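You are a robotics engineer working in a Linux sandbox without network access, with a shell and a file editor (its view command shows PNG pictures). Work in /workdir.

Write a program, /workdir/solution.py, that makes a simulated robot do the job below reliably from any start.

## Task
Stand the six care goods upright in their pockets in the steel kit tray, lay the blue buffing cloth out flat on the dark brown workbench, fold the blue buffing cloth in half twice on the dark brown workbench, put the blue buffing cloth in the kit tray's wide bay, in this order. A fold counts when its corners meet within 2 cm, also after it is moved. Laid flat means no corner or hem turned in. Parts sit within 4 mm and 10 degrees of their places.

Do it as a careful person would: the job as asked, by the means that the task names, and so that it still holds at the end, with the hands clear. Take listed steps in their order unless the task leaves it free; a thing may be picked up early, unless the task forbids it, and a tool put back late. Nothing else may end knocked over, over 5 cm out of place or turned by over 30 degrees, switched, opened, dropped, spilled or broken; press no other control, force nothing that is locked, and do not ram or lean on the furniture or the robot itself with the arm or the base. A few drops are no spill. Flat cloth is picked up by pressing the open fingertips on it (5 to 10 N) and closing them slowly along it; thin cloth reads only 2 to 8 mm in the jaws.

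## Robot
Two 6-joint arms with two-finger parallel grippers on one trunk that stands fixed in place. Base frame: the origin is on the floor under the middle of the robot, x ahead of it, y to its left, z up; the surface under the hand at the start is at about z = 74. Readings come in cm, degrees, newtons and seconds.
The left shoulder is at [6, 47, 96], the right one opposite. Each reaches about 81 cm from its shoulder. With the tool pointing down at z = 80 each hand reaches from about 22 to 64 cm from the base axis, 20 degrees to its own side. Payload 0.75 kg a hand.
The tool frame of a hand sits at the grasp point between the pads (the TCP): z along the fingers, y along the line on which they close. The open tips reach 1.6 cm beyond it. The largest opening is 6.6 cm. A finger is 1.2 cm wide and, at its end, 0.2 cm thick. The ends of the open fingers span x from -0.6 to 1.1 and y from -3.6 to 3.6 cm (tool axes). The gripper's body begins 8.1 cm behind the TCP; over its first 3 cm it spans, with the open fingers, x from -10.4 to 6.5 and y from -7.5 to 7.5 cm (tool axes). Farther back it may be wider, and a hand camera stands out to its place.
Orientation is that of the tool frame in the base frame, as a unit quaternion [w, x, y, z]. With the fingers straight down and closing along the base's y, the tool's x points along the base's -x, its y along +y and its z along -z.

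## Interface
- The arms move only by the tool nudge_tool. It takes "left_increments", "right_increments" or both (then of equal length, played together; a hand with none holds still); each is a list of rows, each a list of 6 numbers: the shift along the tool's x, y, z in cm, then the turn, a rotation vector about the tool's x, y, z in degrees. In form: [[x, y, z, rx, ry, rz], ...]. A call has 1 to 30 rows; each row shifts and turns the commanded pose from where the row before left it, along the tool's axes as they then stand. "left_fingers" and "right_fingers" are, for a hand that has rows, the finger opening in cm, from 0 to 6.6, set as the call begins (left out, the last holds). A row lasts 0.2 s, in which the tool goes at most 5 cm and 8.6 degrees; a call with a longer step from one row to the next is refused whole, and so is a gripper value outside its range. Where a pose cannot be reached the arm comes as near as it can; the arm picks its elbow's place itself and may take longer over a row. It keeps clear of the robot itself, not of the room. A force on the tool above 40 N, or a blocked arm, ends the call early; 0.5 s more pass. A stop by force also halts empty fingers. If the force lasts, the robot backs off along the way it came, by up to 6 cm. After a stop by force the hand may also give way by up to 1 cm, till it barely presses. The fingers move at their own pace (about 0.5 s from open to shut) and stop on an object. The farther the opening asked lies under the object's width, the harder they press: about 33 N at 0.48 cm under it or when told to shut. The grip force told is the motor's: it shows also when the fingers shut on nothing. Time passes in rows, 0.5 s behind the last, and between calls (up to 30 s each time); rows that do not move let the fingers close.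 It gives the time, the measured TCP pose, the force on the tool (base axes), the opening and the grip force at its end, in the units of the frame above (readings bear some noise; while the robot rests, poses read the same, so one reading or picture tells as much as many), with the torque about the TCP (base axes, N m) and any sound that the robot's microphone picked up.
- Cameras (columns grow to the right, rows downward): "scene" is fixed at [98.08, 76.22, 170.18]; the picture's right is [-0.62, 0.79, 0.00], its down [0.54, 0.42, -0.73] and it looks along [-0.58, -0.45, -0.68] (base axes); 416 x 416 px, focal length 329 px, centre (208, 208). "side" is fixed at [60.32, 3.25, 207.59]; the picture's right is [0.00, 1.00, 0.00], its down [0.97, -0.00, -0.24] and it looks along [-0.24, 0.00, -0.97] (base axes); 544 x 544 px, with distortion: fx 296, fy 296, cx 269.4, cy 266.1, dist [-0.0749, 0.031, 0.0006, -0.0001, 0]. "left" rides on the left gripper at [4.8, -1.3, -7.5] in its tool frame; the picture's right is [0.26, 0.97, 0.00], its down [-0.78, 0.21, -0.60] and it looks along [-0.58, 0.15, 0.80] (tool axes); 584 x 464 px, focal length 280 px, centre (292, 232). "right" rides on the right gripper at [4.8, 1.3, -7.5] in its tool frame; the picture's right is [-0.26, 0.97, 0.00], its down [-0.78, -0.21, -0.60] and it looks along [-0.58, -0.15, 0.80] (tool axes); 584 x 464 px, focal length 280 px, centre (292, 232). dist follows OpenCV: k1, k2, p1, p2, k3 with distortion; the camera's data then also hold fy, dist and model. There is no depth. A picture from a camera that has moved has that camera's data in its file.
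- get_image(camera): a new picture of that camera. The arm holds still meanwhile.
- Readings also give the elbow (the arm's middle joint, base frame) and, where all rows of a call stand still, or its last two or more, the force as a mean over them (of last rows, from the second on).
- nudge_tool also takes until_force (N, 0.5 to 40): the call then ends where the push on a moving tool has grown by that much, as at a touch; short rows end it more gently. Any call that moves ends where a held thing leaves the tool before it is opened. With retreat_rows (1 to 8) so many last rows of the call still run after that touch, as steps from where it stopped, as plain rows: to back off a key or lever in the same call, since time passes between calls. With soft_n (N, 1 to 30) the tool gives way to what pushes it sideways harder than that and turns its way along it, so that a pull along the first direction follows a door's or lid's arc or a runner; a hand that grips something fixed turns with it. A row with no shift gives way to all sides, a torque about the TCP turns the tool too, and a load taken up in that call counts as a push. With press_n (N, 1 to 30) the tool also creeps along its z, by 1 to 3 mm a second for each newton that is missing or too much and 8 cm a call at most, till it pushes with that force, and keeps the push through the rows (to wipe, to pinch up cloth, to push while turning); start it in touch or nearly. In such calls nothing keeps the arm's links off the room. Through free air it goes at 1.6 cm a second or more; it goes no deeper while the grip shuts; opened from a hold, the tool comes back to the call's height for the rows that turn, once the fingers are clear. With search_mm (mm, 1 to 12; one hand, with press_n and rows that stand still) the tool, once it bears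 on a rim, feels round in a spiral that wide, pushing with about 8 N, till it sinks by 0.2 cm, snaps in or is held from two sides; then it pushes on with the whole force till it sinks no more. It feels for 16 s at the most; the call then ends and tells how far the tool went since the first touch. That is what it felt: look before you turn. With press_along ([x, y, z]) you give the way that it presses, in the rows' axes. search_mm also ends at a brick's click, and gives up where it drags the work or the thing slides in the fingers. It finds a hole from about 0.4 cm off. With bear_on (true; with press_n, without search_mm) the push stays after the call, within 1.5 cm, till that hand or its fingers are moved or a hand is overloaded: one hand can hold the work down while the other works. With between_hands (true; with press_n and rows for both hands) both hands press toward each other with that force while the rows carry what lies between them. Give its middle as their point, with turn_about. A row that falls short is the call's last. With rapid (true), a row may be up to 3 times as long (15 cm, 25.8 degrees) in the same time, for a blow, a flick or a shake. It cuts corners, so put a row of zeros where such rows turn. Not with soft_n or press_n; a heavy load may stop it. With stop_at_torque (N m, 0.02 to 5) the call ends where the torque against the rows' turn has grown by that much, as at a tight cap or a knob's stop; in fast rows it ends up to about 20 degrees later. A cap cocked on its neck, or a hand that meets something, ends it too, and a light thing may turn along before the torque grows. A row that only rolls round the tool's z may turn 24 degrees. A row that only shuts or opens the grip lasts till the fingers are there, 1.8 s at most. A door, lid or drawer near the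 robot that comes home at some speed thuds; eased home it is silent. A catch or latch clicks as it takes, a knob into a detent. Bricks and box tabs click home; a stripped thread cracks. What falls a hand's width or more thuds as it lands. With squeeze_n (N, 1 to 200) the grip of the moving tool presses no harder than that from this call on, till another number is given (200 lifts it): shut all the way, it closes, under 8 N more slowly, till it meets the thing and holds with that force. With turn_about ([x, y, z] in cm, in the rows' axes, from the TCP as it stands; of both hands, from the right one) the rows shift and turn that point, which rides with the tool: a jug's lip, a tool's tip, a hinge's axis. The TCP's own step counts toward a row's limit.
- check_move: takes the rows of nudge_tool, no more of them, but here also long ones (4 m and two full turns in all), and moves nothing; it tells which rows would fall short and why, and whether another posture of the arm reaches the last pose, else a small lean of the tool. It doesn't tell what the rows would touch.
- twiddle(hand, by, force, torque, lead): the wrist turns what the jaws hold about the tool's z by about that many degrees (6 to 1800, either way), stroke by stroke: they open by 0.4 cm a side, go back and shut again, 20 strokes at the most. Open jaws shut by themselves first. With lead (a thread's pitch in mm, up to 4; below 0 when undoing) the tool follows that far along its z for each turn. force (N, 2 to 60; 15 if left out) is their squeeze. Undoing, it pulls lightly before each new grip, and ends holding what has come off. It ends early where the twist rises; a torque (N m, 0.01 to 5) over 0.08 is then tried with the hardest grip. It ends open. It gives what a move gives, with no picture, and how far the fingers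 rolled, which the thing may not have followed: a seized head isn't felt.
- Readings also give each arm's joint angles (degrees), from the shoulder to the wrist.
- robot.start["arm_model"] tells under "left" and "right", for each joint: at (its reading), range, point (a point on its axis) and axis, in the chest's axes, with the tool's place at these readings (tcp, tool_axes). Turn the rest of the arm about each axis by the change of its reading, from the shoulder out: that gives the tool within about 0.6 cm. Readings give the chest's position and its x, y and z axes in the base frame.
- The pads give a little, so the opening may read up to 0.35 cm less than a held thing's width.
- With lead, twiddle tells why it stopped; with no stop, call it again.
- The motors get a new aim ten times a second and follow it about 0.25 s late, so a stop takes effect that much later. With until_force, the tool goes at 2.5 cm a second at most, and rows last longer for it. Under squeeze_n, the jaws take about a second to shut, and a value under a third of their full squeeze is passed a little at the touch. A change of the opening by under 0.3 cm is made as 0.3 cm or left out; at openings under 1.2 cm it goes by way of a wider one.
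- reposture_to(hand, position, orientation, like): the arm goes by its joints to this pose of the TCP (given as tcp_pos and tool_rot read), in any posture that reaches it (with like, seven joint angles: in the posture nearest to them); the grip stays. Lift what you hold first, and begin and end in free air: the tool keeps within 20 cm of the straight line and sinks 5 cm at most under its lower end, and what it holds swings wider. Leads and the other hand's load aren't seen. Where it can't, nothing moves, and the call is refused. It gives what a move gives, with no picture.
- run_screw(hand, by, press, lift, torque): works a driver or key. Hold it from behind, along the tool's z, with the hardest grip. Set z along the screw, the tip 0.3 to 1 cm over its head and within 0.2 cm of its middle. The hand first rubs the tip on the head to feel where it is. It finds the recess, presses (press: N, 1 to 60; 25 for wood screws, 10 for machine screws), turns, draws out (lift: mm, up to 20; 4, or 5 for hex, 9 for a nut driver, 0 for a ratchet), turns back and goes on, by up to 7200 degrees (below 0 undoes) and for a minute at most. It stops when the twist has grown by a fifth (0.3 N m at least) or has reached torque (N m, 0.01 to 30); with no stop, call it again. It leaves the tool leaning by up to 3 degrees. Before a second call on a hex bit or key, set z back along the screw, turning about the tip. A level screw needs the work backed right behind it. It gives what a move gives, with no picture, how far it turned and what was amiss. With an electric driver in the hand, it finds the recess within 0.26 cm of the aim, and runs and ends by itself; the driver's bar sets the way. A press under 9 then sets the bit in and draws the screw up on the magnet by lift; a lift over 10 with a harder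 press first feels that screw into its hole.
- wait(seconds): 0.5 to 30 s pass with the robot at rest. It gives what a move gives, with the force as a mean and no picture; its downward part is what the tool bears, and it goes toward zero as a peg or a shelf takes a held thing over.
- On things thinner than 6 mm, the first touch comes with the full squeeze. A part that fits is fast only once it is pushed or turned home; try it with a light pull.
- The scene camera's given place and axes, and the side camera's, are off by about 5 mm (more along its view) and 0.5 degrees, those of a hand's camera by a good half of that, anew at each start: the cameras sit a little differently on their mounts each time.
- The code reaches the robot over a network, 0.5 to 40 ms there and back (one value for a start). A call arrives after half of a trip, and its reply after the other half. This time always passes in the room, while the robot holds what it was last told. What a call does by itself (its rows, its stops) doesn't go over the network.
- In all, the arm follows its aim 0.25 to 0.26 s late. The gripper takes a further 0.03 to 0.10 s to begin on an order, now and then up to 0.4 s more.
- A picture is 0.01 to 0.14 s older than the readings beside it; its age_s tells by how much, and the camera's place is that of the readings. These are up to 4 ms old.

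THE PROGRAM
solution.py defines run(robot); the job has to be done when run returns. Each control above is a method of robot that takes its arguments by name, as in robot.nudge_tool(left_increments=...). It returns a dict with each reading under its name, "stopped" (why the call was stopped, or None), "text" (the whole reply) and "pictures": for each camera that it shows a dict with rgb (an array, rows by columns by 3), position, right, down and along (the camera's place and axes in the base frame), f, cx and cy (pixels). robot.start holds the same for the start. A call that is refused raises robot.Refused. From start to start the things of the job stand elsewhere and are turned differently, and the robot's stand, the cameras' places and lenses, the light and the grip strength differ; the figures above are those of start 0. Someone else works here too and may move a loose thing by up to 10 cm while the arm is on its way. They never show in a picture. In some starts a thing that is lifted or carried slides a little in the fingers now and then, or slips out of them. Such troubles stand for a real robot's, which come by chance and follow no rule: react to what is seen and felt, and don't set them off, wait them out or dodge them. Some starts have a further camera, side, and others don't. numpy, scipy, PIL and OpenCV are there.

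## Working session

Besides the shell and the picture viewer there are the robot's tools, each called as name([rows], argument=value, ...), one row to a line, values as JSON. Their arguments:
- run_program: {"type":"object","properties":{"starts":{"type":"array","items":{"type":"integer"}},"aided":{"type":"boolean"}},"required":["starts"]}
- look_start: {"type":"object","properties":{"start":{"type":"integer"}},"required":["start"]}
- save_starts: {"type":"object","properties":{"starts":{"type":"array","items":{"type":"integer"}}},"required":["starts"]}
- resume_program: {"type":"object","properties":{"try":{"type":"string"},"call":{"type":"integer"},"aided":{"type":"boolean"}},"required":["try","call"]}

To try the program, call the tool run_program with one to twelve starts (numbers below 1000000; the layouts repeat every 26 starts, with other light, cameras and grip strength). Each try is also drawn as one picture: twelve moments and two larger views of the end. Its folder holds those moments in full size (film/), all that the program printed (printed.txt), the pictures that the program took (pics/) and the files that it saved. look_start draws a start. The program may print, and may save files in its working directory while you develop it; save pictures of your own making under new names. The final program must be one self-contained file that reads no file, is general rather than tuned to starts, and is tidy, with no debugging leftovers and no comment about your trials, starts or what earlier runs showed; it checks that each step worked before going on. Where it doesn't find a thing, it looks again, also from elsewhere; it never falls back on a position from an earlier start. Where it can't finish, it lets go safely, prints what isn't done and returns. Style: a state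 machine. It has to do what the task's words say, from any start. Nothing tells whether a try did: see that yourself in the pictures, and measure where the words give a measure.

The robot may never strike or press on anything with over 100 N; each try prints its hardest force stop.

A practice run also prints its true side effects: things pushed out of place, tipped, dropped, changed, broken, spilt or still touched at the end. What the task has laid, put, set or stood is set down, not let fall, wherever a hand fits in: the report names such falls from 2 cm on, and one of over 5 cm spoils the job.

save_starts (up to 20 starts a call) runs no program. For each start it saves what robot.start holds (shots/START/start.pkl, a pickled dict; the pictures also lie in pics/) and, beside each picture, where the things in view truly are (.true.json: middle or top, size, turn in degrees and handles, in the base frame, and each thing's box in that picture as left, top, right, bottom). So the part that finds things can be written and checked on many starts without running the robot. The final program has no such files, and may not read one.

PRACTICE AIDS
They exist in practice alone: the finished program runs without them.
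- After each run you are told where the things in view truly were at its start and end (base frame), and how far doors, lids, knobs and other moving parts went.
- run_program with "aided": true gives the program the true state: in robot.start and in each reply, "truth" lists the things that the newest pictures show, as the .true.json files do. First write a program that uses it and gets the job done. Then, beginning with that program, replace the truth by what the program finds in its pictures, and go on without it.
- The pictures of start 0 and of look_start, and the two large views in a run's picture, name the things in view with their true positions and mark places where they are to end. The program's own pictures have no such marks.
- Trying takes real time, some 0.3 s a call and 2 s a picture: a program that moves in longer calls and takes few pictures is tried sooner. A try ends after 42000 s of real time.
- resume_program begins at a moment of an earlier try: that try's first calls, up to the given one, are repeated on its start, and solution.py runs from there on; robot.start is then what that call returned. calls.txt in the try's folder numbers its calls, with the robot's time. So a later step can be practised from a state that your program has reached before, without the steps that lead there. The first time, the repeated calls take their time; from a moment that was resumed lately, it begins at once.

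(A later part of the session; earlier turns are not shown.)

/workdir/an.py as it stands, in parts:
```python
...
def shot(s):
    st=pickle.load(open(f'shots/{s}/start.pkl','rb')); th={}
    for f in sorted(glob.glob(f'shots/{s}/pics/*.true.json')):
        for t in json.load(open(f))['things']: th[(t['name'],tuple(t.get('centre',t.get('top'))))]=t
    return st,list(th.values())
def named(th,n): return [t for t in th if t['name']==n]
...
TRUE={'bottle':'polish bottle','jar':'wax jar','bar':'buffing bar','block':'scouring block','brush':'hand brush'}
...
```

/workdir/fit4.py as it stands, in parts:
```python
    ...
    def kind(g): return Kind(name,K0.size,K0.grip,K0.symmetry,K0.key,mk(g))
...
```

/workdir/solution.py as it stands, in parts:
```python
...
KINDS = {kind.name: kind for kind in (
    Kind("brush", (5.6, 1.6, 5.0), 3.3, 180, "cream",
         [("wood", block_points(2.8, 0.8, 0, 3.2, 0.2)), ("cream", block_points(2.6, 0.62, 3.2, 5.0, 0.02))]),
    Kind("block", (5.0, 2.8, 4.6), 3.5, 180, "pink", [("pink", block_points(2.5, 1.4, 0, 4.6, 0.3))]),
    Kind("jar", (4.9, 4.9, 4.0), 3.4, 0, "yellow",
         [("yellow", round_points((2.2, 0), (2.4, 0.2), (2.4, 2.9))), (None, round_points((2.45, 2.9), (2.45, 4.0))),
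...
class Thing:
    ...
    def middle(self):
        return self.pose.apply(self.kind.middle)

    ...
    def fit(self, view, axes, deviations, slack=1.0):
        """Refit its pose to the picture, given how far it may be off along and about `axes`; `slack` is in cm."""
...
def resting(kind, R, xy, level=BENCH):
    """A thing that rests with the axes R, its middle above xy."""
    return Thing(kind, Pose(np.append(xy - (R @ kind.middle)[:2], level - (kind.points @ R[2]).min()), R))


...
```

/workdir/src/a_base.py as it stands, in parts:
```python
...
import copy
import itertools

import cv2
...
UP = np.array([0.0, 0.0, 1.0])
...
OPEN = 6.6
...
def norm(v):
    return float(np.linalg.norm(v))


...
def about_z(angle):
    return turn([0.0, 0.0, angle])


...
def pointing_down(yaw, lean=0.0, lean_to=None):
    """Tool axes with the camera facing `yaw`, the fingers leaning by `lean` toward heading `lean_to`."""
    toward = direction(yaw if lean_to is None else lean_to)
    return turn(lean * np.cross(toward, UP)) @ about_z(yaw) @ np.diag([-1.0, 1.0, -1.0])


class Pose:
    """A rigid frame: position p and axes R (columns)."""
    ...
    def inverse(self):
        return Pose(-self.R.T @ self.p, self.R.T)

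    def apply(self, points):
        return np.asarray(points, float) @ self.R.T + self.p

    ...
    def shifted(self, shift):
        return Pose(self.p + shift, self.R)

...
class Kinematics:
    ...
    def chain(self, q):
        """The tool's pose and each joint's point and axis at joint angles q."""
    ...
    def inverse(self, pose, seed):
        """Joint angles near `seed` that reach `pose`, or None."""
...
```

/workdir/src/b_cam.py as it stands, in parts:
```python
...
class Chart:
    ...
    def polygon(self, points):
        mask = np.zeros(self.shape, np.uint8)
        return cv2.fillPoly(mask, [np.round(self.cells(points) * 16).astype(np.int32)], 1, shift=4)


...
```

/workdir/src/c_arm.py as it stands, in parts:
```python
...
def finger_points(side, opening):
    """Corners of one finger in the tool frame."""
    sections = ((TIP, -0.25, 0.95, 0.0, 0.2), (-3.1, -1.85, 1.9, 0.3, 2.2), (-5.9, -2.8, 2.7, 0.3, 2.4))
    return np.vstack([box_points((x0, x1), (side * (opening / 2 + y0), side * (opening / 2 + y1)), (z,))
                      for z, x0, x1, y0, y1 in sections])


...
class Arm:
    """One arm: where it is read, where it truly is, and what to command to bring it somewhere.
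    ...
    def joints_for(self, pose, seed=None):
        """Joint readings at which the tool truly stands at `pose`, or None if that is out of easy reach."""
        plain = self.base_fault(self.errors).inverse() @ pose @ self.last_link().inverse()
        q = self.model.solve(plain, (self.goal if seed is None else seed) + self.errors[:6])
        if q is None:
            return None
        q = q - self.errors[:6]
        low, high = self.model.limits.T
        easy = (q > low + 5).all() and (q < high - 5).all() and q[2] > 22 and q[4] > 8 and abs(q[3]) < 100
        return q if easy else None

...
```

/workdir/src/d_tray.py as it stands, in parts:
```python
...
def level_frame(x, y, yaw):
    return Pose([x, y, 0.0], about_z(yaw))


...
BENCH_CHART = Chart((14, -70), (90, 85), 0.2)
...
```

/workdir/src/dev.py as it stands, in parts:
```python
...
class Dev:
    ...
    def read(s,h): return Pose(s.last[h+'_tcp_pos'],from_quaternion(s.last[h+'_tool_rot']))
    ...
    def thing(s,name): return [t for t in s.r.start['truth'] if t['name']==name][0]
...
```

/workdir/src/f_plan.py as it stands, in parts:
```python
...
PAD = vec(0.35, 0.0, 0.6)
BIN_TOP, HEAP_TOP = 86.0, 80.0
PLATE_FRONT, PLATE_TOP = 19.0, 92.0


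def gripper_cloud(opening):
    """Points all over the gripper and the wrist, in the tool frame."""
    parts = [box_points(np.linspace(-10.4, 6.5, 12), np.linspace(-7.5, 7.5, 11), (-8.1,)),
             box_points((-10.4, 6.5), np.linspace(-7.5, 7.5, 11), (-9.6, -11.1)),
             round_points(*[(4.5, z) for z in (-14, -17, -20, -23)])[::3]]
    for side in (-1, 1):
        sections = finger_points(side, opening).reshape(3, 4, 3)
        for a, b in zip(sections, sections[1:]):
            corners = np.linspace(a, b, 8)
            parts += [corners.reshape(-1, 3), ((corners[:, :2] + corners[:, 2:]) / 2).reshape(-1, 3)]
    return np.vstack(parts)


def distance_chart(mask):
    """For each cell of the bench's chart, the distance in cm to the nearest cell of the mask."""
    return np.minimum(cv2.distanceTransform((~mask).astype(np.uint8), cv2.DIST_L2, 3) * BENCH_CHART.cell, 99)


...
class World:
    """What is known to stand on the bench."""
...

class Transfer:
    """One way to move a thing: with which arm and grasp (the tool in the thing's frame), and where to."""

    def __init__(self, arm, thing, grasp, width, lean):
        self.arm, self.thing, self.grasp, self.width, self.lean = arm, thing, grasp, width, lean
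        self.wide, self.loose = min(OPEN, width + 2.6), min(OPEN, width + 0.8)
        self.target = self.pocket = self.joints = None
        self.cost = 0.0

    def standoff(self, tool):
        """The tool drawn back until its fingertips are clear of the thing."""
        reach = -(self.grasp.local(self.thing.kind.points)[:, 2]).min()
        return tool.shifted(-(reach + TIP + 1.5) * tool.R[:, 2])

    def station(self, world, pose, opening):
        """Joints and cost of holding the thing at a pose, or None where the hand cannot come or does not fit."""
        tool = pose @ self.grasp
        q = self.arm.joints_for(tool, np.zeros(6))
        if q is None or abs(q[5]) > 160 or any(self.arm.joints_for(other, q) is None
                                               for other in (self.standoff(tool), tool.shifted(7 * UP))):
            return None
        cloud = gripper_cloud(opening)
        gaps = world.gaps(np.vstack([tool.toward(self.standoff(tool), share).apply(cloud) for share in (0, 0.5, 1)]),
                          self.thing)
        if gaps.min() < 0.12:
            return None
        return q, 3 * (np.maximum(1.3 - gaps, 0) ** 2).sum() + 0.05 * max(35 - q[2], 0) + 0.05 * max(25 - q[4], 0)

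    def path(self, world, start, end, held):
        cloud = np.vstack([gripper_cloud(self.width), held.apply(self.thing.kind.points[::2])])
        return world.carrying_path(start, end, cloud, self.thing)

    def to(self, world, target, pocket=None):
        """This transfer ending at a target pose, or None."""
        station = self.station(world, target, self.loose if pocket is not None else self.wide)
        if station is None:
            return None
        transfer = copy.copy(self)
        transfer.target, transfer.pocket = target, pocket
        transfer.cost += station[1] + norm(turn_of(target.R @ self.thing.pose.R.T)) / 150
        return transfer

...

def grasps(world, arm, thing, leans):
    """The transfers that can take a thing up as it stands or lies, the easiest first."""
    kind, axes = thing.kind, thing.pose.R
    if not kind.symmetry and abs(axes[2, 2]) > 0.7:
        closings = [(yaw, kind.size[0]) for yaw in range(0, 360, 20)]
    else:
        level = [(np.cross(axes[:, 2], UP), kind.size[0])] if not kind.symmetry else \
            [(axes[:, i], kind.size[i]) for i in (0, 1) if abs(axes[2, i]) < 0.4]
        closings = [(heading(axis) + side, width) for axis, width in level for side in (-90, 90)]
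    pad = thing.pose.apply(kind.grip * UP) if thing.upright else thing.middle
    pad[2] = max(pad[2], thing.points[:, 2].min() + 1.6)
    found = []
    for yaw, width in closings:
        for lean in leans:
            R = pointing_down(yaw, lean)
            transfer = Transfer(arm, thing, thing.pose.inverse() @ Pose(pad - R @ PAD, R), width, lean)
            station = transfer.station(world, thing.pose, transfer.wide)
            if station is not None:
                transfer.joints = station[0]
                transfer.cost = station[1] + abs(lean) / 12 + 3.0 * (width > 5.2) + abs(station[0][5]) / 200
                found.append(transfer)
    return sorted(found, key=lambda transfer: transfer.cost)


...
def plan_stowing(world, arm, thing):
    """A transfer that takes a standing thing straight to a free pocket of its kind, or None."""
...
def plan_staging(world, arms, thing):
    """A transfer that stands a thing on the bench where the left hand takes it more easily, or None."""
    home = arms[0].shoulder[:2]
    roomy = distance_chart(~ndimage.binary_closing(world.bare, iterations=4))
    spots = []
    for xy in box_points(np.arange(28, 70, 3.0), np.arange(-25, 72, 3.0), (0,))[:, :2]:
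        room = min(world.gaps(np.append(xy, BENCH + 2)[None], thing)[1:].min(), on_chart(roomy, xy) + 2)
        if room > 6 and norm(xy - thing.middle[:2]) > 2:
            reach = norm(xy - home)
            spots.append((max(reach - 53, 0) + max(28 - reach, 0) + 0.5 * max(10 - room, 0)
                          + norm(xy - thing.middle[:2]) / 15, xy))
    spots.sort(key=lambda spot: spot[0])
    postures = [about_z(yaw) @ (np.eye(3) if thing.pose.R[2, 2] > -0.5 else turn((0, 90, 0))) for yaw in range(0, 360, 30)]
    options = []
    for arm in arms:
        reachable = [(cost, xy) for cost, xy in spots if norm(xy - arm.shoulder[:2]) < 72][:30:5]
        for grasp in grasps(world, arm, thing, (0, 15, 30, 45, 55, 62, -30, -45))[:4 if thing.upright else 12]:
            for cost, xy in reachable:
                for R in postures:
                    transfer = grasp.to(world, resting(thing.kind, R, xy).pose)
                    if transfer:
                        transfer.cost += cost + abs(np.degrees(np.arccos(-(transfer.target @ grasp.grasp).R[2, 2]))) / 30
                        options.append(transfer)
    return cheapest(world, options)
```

View /workdir/v/a.jpg

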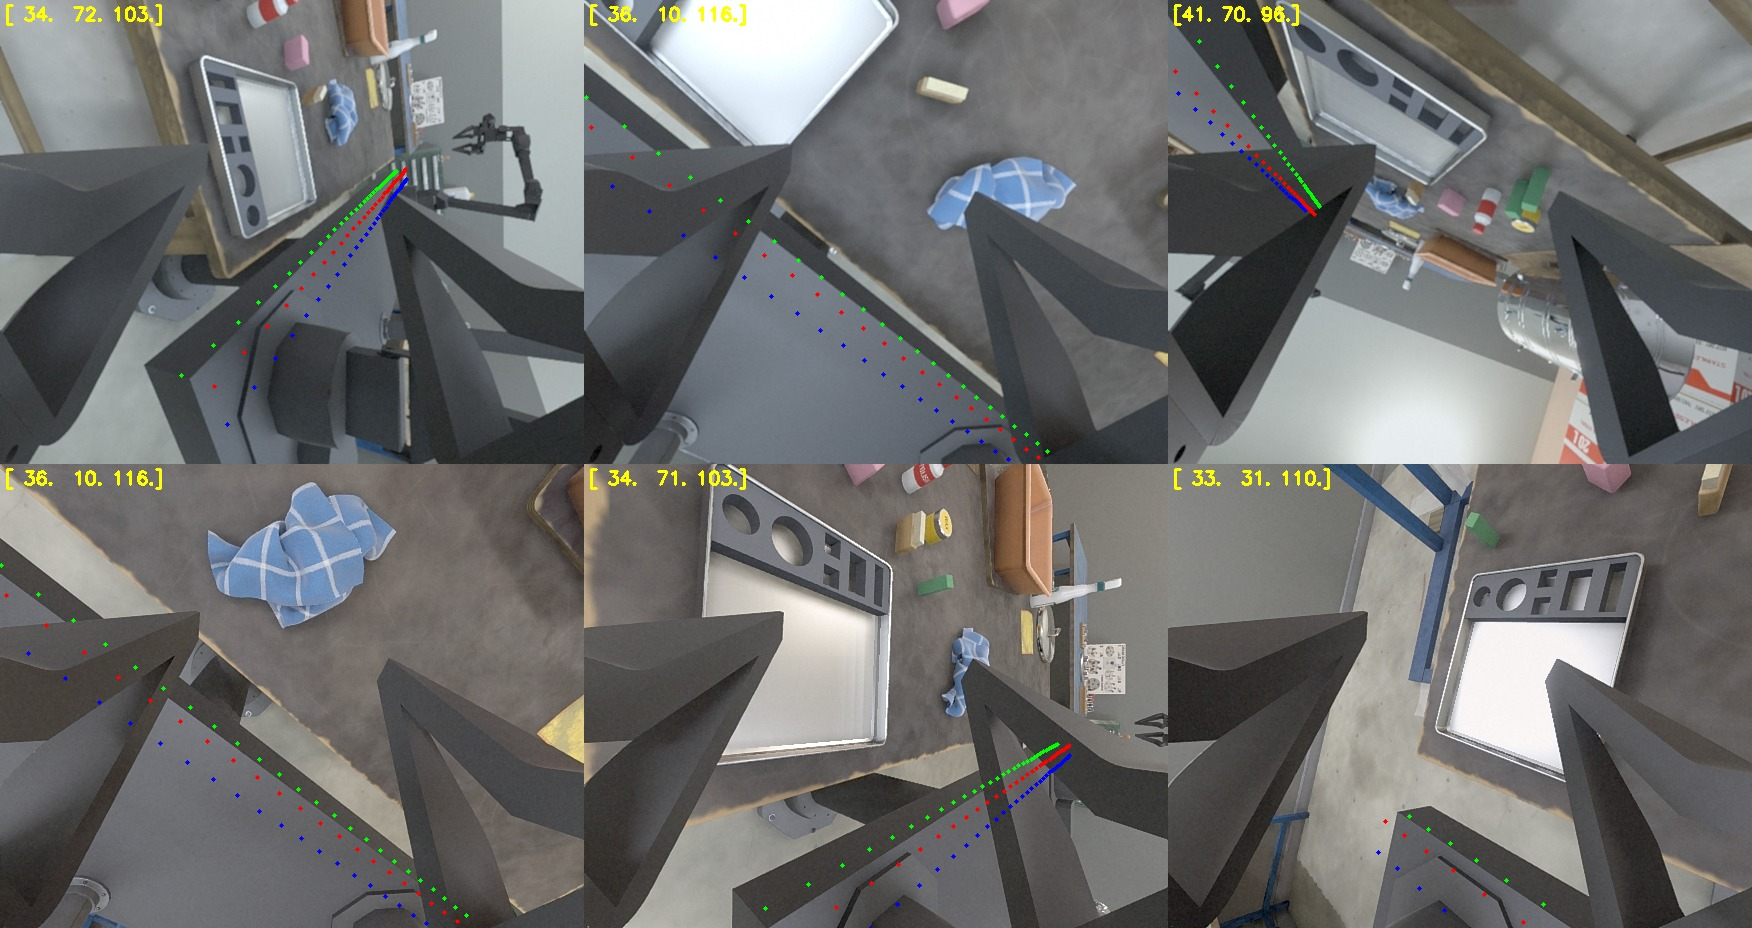

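```bash
cd /workdir && python3 - <<'E'
s=open('src/f_plan.py').read()
s=s.replace("PLATE_FRONT, PLATE_TOP = 19.0, 92.0","PLATE_FRONT, PLATE_TOP = 18.3, 84.0")
a=s.index('class Transfer');b=s.index('    def path(self')
s=s[:a]+'''class Transfer:
    """One way to move a thing: with which arm and grasp (the tool in the thing's frame), and where to.

    Fingers that close `askew` to the thing's faces turn it by that much."""

    def __init__(self, arm, thing, tool, width, askew):
        self.arm, self.thing, self.width = arm, thing, width
        self.approach = thing.pose.inverse() @ tool
        self.grasp = Pose(thing.pose.p, about_z(askew) @ thing.pose.R).inverse() @ tool
        self.wide, self.loose = min(OPEN, width + 2.6 + abs(askew) / 15), min(OPEN, width + 0.8)
        self.target = self.pocket = self.joints = None
        self.cost = 0.0

    def standoff(self, tool):
        """The tool lifted until its fingertips are above the thing."""
        points = (tool @ self.grasp.inverse()).apply(self.thing.kind.points)
        return tool.shifted((points[:, 2].max() + 1.5 - tool.apply(finger_points(1, 0))[:, 2].min()) * UP)

    def station(self, world, tool, opening):
        """Joints and cost of having the hand at a pose, or None where it cannot come or does not fit."""
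        q = self.arm.joints_for(tool, np.zeros(6))
        if q is None or abs(q[5]) > 160 or self.arm.joints_for(tool.shifted(8 * UP), q) is None:
            return None
        gaps = world.gaps(tool.apply(gripper_cloud(opening)), self.thing)
        if gaps.min() < 0.12:
            return None
        return q, 3 * (np.maximum(1.3 - gaps, 0) ** 2).sum() + 0.1 * max(30 - q[2], 0) + 0.1 * max(22 - q[4], 0)

'''+s[b:]
s=s.replace("station = self.station(world, target, self.loose","station = self.station(world, target @ self.grasp, self.loose")
s=s.replace("def gripper_cloud(opening):","@functools.lru_cache(maxsize=None)\ndef gripper_cloud(opening):")
s=s.replace('''def grasps(world, arm, thing, leans):''','''def grasps(world, arm, thing, leans, askews=(0,)):''')
s=s.replace('''        closings = [(yaw, kind.size[0]) for yaw in range(0, 360, 20)]''','''        closings, askews = [(yaw, kind.size[0]) for yaw in range(0, 360, 15)], (0,)''')
s=s.replace('''    for yaw, width in closings:
        for lean in leans:
            R = pointing_down(yaw, lean)
            transfer = Transfer(arm, thing, thing.pose.inverse() @ Pose(pad - R @ PAD, R), width, lean)
            station = transfer.station(world, thing.pose, transfer.wide)
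            if station is not None:
                transfer.joints = station[0]
                transfer.cost = station[1] + abs(lean) / 12 + 3.0 * (width > 5.2) + abs(station[0][5]) / 200
                found.append(transfer)
''','''    for (yaw, width), lean, askew in itertools.product(closings, leans, askews):
        if askew and width > 3:
            continue
        R = pointing_down(yaw + askew, lean)
        tool = Pose(pad - R @ PAD, R)
        transfer = Transfer(arm, thing, tool, width, askew)
        station = transfer.station(world, tool, transfer.wide)
        if station is not None:
            transfer.joints, transfer.lean, transfer.askew = station[0], lean, askew
            transfer.cost = station[1] + abs(lean) / 12 + abs(askew) / 5 + 3.0 * (width > 5.2) + abs(station[0][5]) / 200
            found.append(transfer)
''')
s=s.replace('''grasps(world, arm, thing, (0, 15, 30, 45, 55, 62, -30, -45))[:4 if thing.upright else 12]''','''grasps(world, arm, thing, (-45, -30, 0, 15, 25, 30, 35, 40, 45, 50, 54, 58, 62),
                            (0, -15, 15, -30, 30) if thing.upright else (0,))[:4 if thing.upright else 16]''')
open('src/f_plan.py','w').write(s)
s=open('src/a_base.py').read()
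s=s.replace("import itertools\n","import functools\nimport itertools\n")
open('src/a_base.py','w').write(s)
s=open('src/c_arm.py').read()
s=s.replace("q[2] > 22 and q[4] > 8","q[2] > 18 and q[4] > 8")
open('src/c_arm.py','w').write(s)
E
cat > plan_test.py <<'E'
from an import *
import time
# offline planning check on true layouts
for s in map(int,sys.argv[1:]):
    st,th=shot(s); tr=named(th,'steel kit tray')[0]; tb=named(th,'dark brown workbench')[0]['top']; cl=named(th,'blue buffing cloth')[0]
    w=World(level_frame(*tr['centre'][:2],tr['yaw'])); arms=(Arm('left',st),Arm('right',st)); xy=BENCH_CHART.xy-tb[:2]
    bn=(xy[...,0]>9)&(xy[...,1]<3)&(xy[...,1]>-22); cm=BENCH_CHART.polygon(np.array(cl['corners']))>0
    w.bare=(xy[...,0]>-35)&(xy[...,0]<22)&(xy[...,1]<78)&~bn&~cm; w.to_bin=distance_chart(bn)-2.5; w.to_cloth=distance_chart(cm)
    w.things=[resting(KINDS[k],about_z(t['yaw']),np.array(t['centre'][:2])) for k in KINDS for t in named(th,TRUE[k])]
    out=[];t0=time.time()
    for it in range(12):
        loose=sorted([t for t in w.things if t.pocket is None],key=lambda t:norm(t.middle-arms[0].shoulder))
        if not loose: break
        p=next((p for p in itertools.chain((plan_stowing(w,arms[0],t) for t in loose),(plan_staging(w,arms,t) for t in loose)) if p),None)
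        if p is None: out.append('FAIL '+str([(t.kind.name,t.middle.round()) for t in loose])); break
        out.append(f"{p.thing.kind.name}{'' if p.pocket is not None else '*'+p.arm.side[0]}{p.lean}{'a%d'%p.askew if p.askew else ''}/{p.cost:.0f}"); p.thing.pose,p.thing.pocket=p.target,p.pocket
    print(s,round(time.time()-t0),' '.join(out),flush=True)
E
(python3 plan_test.py $(seq 0 12) > /tmp/a.txt &  python3 plan_test.py $(seq 13 25) > /tmp/b.txt; wait); cat /tmp/a.txt /tmp/b.txt
```

```text
0 3 block0/3 bar0/0 bar10/2 brush*l40/11 brush0/7 bottle*l35/6 bottle0/0 jar*l35/7 jar0/6
1 3 bottle0/0 brush0/5 bar10/1 bar*l40/9 bar0/0 jar*l35/7 jar0/6 block*l54/10 block0/6
2 3 bar0/0 bar20/2 block*l35/6 block0/7 jar*l40/8 jar0/6 brush*r30/6 brush0/7 FAIL [('bottle', array([71., 13., 78.]))]
3 2 bar0/0 brush0/5 bar0/0 block10/8 jar20/8 bottle*l30/5 bottle0/0
4 3 block10/4 brush20/12 bar20/2 bottle*l25/6 bottle0/0 bar*l35/6 bar0/1 jar*r30/5 jar0/6
5 3 bar0/0 jar0/3 bar*l25/5 bar0/1 brush*l25/7 brush0/5 bottle*l45/7 bottle0/0 FAIL [('block', array([78., 61., 76.]))]
6 2 bar0/0 bottle0/0 brush0/5 jar20/8 block*l45/8 block0/6 bar*r40/8 bar0/1
7 1 bar0/0 bar0/0 bottle0/0 brush0/5 block10/8 jar20/10
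8 2 bar0/1 bar0/0 jar0/6 bottle0/0 block*l25/5 block0/7 brush*l35/9 brush0/7
9 2 bottle0/0 block0/3 bar0/0 brush0/7 jar*l25/5 jar0/5 bar*l50/9 bar0/1
10 3 jar0/3 bottle0/0 bar0/1 block*l15/3 block0/6 bar*l25/4 bar0/1 brush*r15/7 brush0/7
11 3 bar0/1 bottle0/0 brush*r15/4 brush0/5 jar*l40/7 jar0/6 bar*r-30/6 bar0/0 FAIL [('block', array([71., 12., 76.]))]
12 3 jar0/3 bar0/0 bottle10/1 block*l15/2 block0/6 bar*l-45/7 bar0/1 FAIL [('brush', array([75., 37., 76.]))]
13 2 bottle0/0 bar0/0 jar20/8 bar20/3 block*l35/6 block0/6 brush*r0/3 brush0/7
14 3 bottle0/0 bar0/0 bar20/2 brush20/11 block*l15/5 block0/6 jar*r25/5 jar0/6
15 2 bar0/0 bottle0/0 jar0/5 block20/10 bar20/3 brush*l40/7 brush0/7
16 4 block0/3 bottle0/0 brush*l30/5 brush0/7 bar*r25/4 bar0/0 bar*l54a-15/13 bar0/1 jar*r15/4 jar0/6
17 2 jar0/3 bar0/0 bar0/0 bottle20/2 brush*l25/8 brush0/5 block*l25/5 block0/6
18 2 bottle0/0 brush0/6 bar10/1 bar20/3 block*l35/7 block0/6 jar*l25/5 jar0/6
19 2 block0/3 brush0/7 bar0/0 bar10/2 bottle*l25/5 bottle0/0 jar*l35/6 jar0/6
20 3 bottle0/0 brush0/5 bar*l45/8 bar0/0 jar*l30/5 jar0/6 bar*l35/7 bar0/1 FAIL [('block', array([74., 20., 76.]))]
21 2 bottle0/0 bar0/0 bar10/1 brush*l15/6 brush0/5 jar*l30/6 jar0/6 block*l45/8 block0/6
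22 2 bar0/0 jar0/3 bar10/1 brush20/8 bottle*l45/7 bottle0/0 FAIL [('block', array([66., -3., 76.]))]
23 1 brush0/5 block0/6 jar0/3 bar10/1 bottle20/3 bar*l25/6 bar0/1
24 3 jar0/3 bar0/0 bar*l25/4 bar0/0 brush*r0/3 brush0/5 block*r25/7 block0/6 FAIL [('bottle', array([66.,  4., 78.]))]
25 4 bottle0/0 bar0/1 block*l15/4 block0/8 bar*l35/6 bar0/1 jar*l30/6 jar0/6 brush*l45/9 brush0/7
```

```bash
cd /workdir && ls && wc -l src/*.py && cat mk.sh && cat src/a_base.py
```

```text
an.py
exp
fit1.pkl
fit1.py
fit2.pkl
fit2.py
fit3.py
fit4.py
mk.sh
mont.py
pics
plan_test.py
runs
shots
solution.py
src
start0
t.py
v
  175 src/a_base.py
  188 src/b_cam.py
  352 src/c_arm.py
  289 src/d_tray.py
   36 src/dev.py
   33 src/dev2.py
  202 src/e_goods.py
  205 src/f_plan.py
  285 src/h_job.py
 1765 total
#!/bin/bash
cat "$@" > solution.py; python3 -c "import ast;ast.parse(open('solution.py').read())"
import collections
import copy
import functools
import itertools

import cv2
import numpy as np
from scipy import ndimage, optimize, spatial
from scipy.spatial.transform import Rotation

UP = np.array([0.0, 0.0, 1.0])
BENCH = 74.0
TIP = 1.6
OPEN = 6.6


# ---------------------------------------------------------------- geometry

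def vec(*values):
    return np.array(values, float)


def unit(v):
    v = np.asarray(v, float)
    return v / max(np.linalg.norm(v), 1e-9)


def norm(v):
    return float(np.linalg.norm(v))


def wrap(angle, period=360.0):
    return (angle + period / 2) % period - period / 2


def heading(v):
    return float(np.degrees(np.arctan2(v[1], v[0])))


def direction(angle):
    return vec(np.cos(np.radians(angle)), np.sin(np.radians(angle)), 0.0)


def turn(rotvec):
    """Rotation matrix of a rotation vector in degrees."""
    return cv2.Rodrigues(np.radians(np.asarray(rotvec, float)).reshape(3, 1))[0]


def turn_of(matrix):
    """Rotation vector in degrees of a rotation matrix."""
    return Rotation.from_matrix(matrix).as_rotvec(degrees=True)


def about_z(angle):
    return turn([0.0, 0.0, angle])


def from_quaternion(q):
    return Rotation.from_quat([q[1], q[2], q[3], q[0]]).as_matrix()


def to_quaternion(matrix):
    x, y, z, w = Rotation.from_matrix(matrix).as_quat()
    return [float(w), float(x), float(y), float(z)]


def pointing_down(yaw, lean=0.0, lean_to=None):
    """Tool axes with the camera facing `yaw`, the fingers leaning by `lean` toward heading `lean_to`."""
    toward = direction(yaw if lean_to is None else lean_to)
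    return turn(lean * np.cross(toward, UP)) @ about_z(yaw) @ np.diag([-1.0, 1.0, -1.0])


class Pose:
    """A rigid frame: position p and axes R (columns)."""

    def __init__(self, p, R):
        self.p = np.array(p, float)
        self.R = np.array(R, float)

    def __matmul__(self, other):
        return Pose(self.p + self.R @ other.p, self.R @ other.R)

    def inverse(self):
        return Pose(-self.R.T @ self.p, self.R.T)

    def apply(self, points):
        return np.asarray(points, float) @ self.R.T + self.p

    def local(self, points):
        return (np.asarray(points, float) - self.p) @ self.R

    def shifted(self, shift):
        return Pose(self.p + shift, self.R)

    def moved(self, twist):
        """Shifted by twist[:3] and turned about its origin by twist[3:], in the base's axes."""
        return Pose(self.p + twist[:3], turn(twist[3:]) @ self.R)

    def twist_to(self, other):
        return np.concatenate([other.p - self.p, turn_of(other.R @ self.R.T)])

    def toward(self, other, share):
        return self.moved(share * self.twist_to(other))


class Kinematics:
    """One arm's six joints, from the model that the robot gives."""

    def __init__(self, model, chest):
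        used = [i for i, axis in enumerate(model["axis"]) if norm(axis) > 0.5]
        self.used = used
        self.at = np.array(model["at"])[used]
        self.limits = np.array(model["range"])[used]
        self.points = chest.apply(np.array(model["point"])[used])
        self.axes = np.array([unit(chest.R @ model["axis"][i]) for i in used])
        tool_axes = Rotation.from_matrix(np.array(model["tool_axes"]).T).as_matrix()
        self.tool = chest @ Pose(model["tcp"], tool_axes)
        self.shoulder = self.points[1]
        wrist = self.points[4] + self.axes[4] * ((self.points[5] - self.points[4]) @ self.axes[4])
        self.wrist = self.tool.local(wrist)
        self.upper, self.fore = self.points[2] - self.shoulder, wrist - self.points[2]

    def chain(self, q):
        """The tool's pose and each joint's point and axis at joint angles q."""
        R, p = np.eye(3), np.zeros(3)
        points, axes = np.empty((6, 3)), np.empty((6, 3))
        for i in range(6):
            points[i], axes[i] = R @ self.points[i] + p, R @ self.axes[i]
            step = turn(axes[i] * (q[i] - self.at[i]))
            R, p = step @ R, step @ (p - points[i]) + points[i]
        return Pose(p, R) @ self.tool, points, axes

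    def forward(self, q):
        return self.chain(q)[0]

    def jacobian(self, q):
        """The tool's pose, and its shift (cm) and turn (degrees) for a degree of each joint."""
        tool, points, axes = self.chain(q)
        return tool, np.vstack([np.radians(np.cross(axes, tool.p - points)).T, axes.T])

    def inverse(self, pose, seed):
        """Joint angles near `seed` that reach `pose`, or None."""
        q = np.array(seed, float)
        for _ in range(40):
            tool, jacobian = self.jacobian(q)
            miss = tool.twist_to(pose)
            if np.abs(miss).max() < 0.002:
                return q
            step = np.linalg.solve(jacobian.T @ jacobian + 1e-5 * np.eye(6), jacobian.T @ miss)
            q += step * min(1.0, 25.0 / np.abs(step).max())
        return None

    def solve(self, pose, seed):
        """Joint angles for `pose` with the elbow up and the wrist bent down, the roll nearest to the seed's."""
        reach = pose.apply(self.wrist) - self.shoulder
        upper, fore = norm(self.upper), norm(self.fore)
        if not 12 < norm(reach) < upper + fore - 0.05:
            return None
        climb = lambda v: np.degrees(np.arctan2(v[2], v[:2] @ unit(self.fore[:2])))
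        rise = np.degrees(np.arctan2(reach[2], norm(reach[:2])))
        at_shoulder = np.degrees(np.arccos((upper ** 2 + reach @ reach - fore ** 2) / (2 * upper * norm(reach))))
        bend = np.degrees(np.arccos((reach @ reach - upper ** 2 - fore ** 2) / (2 * upper * fore)))
        q = self.at + vec(wrap(heading(reach) - heading(self.fore)) * np.sign(self.axes[0][2]),
                          climb(self.upper) - rise - at_shoulder,
                          bend - climb(self.upper) + climb(self.fore), 0, 0, 0)
        q[3] = 0.0
        _, _, axes = self.chain(q)
        forward = axes[3] * np.sign(axes[3] @ reach)
        under = np.cross(axes[2], forward)
        fingers = pose.R[:, 2]
        q[3] = np.degrees(np.arctan2(fingers @ np.cross(axes[3], under), fingers @ under))
        q[4] = np.degrees(np.arccos(np.clip(fingers @ forward, -1, 1)))
        tool, _, axes = self.chain(q)
        q[5] = seed[5] + wrap(q[5] + turn_of(pose.R @ tool.R.T) @ axes[5] - seed[5])
        return self.inverse(pose, q)
```

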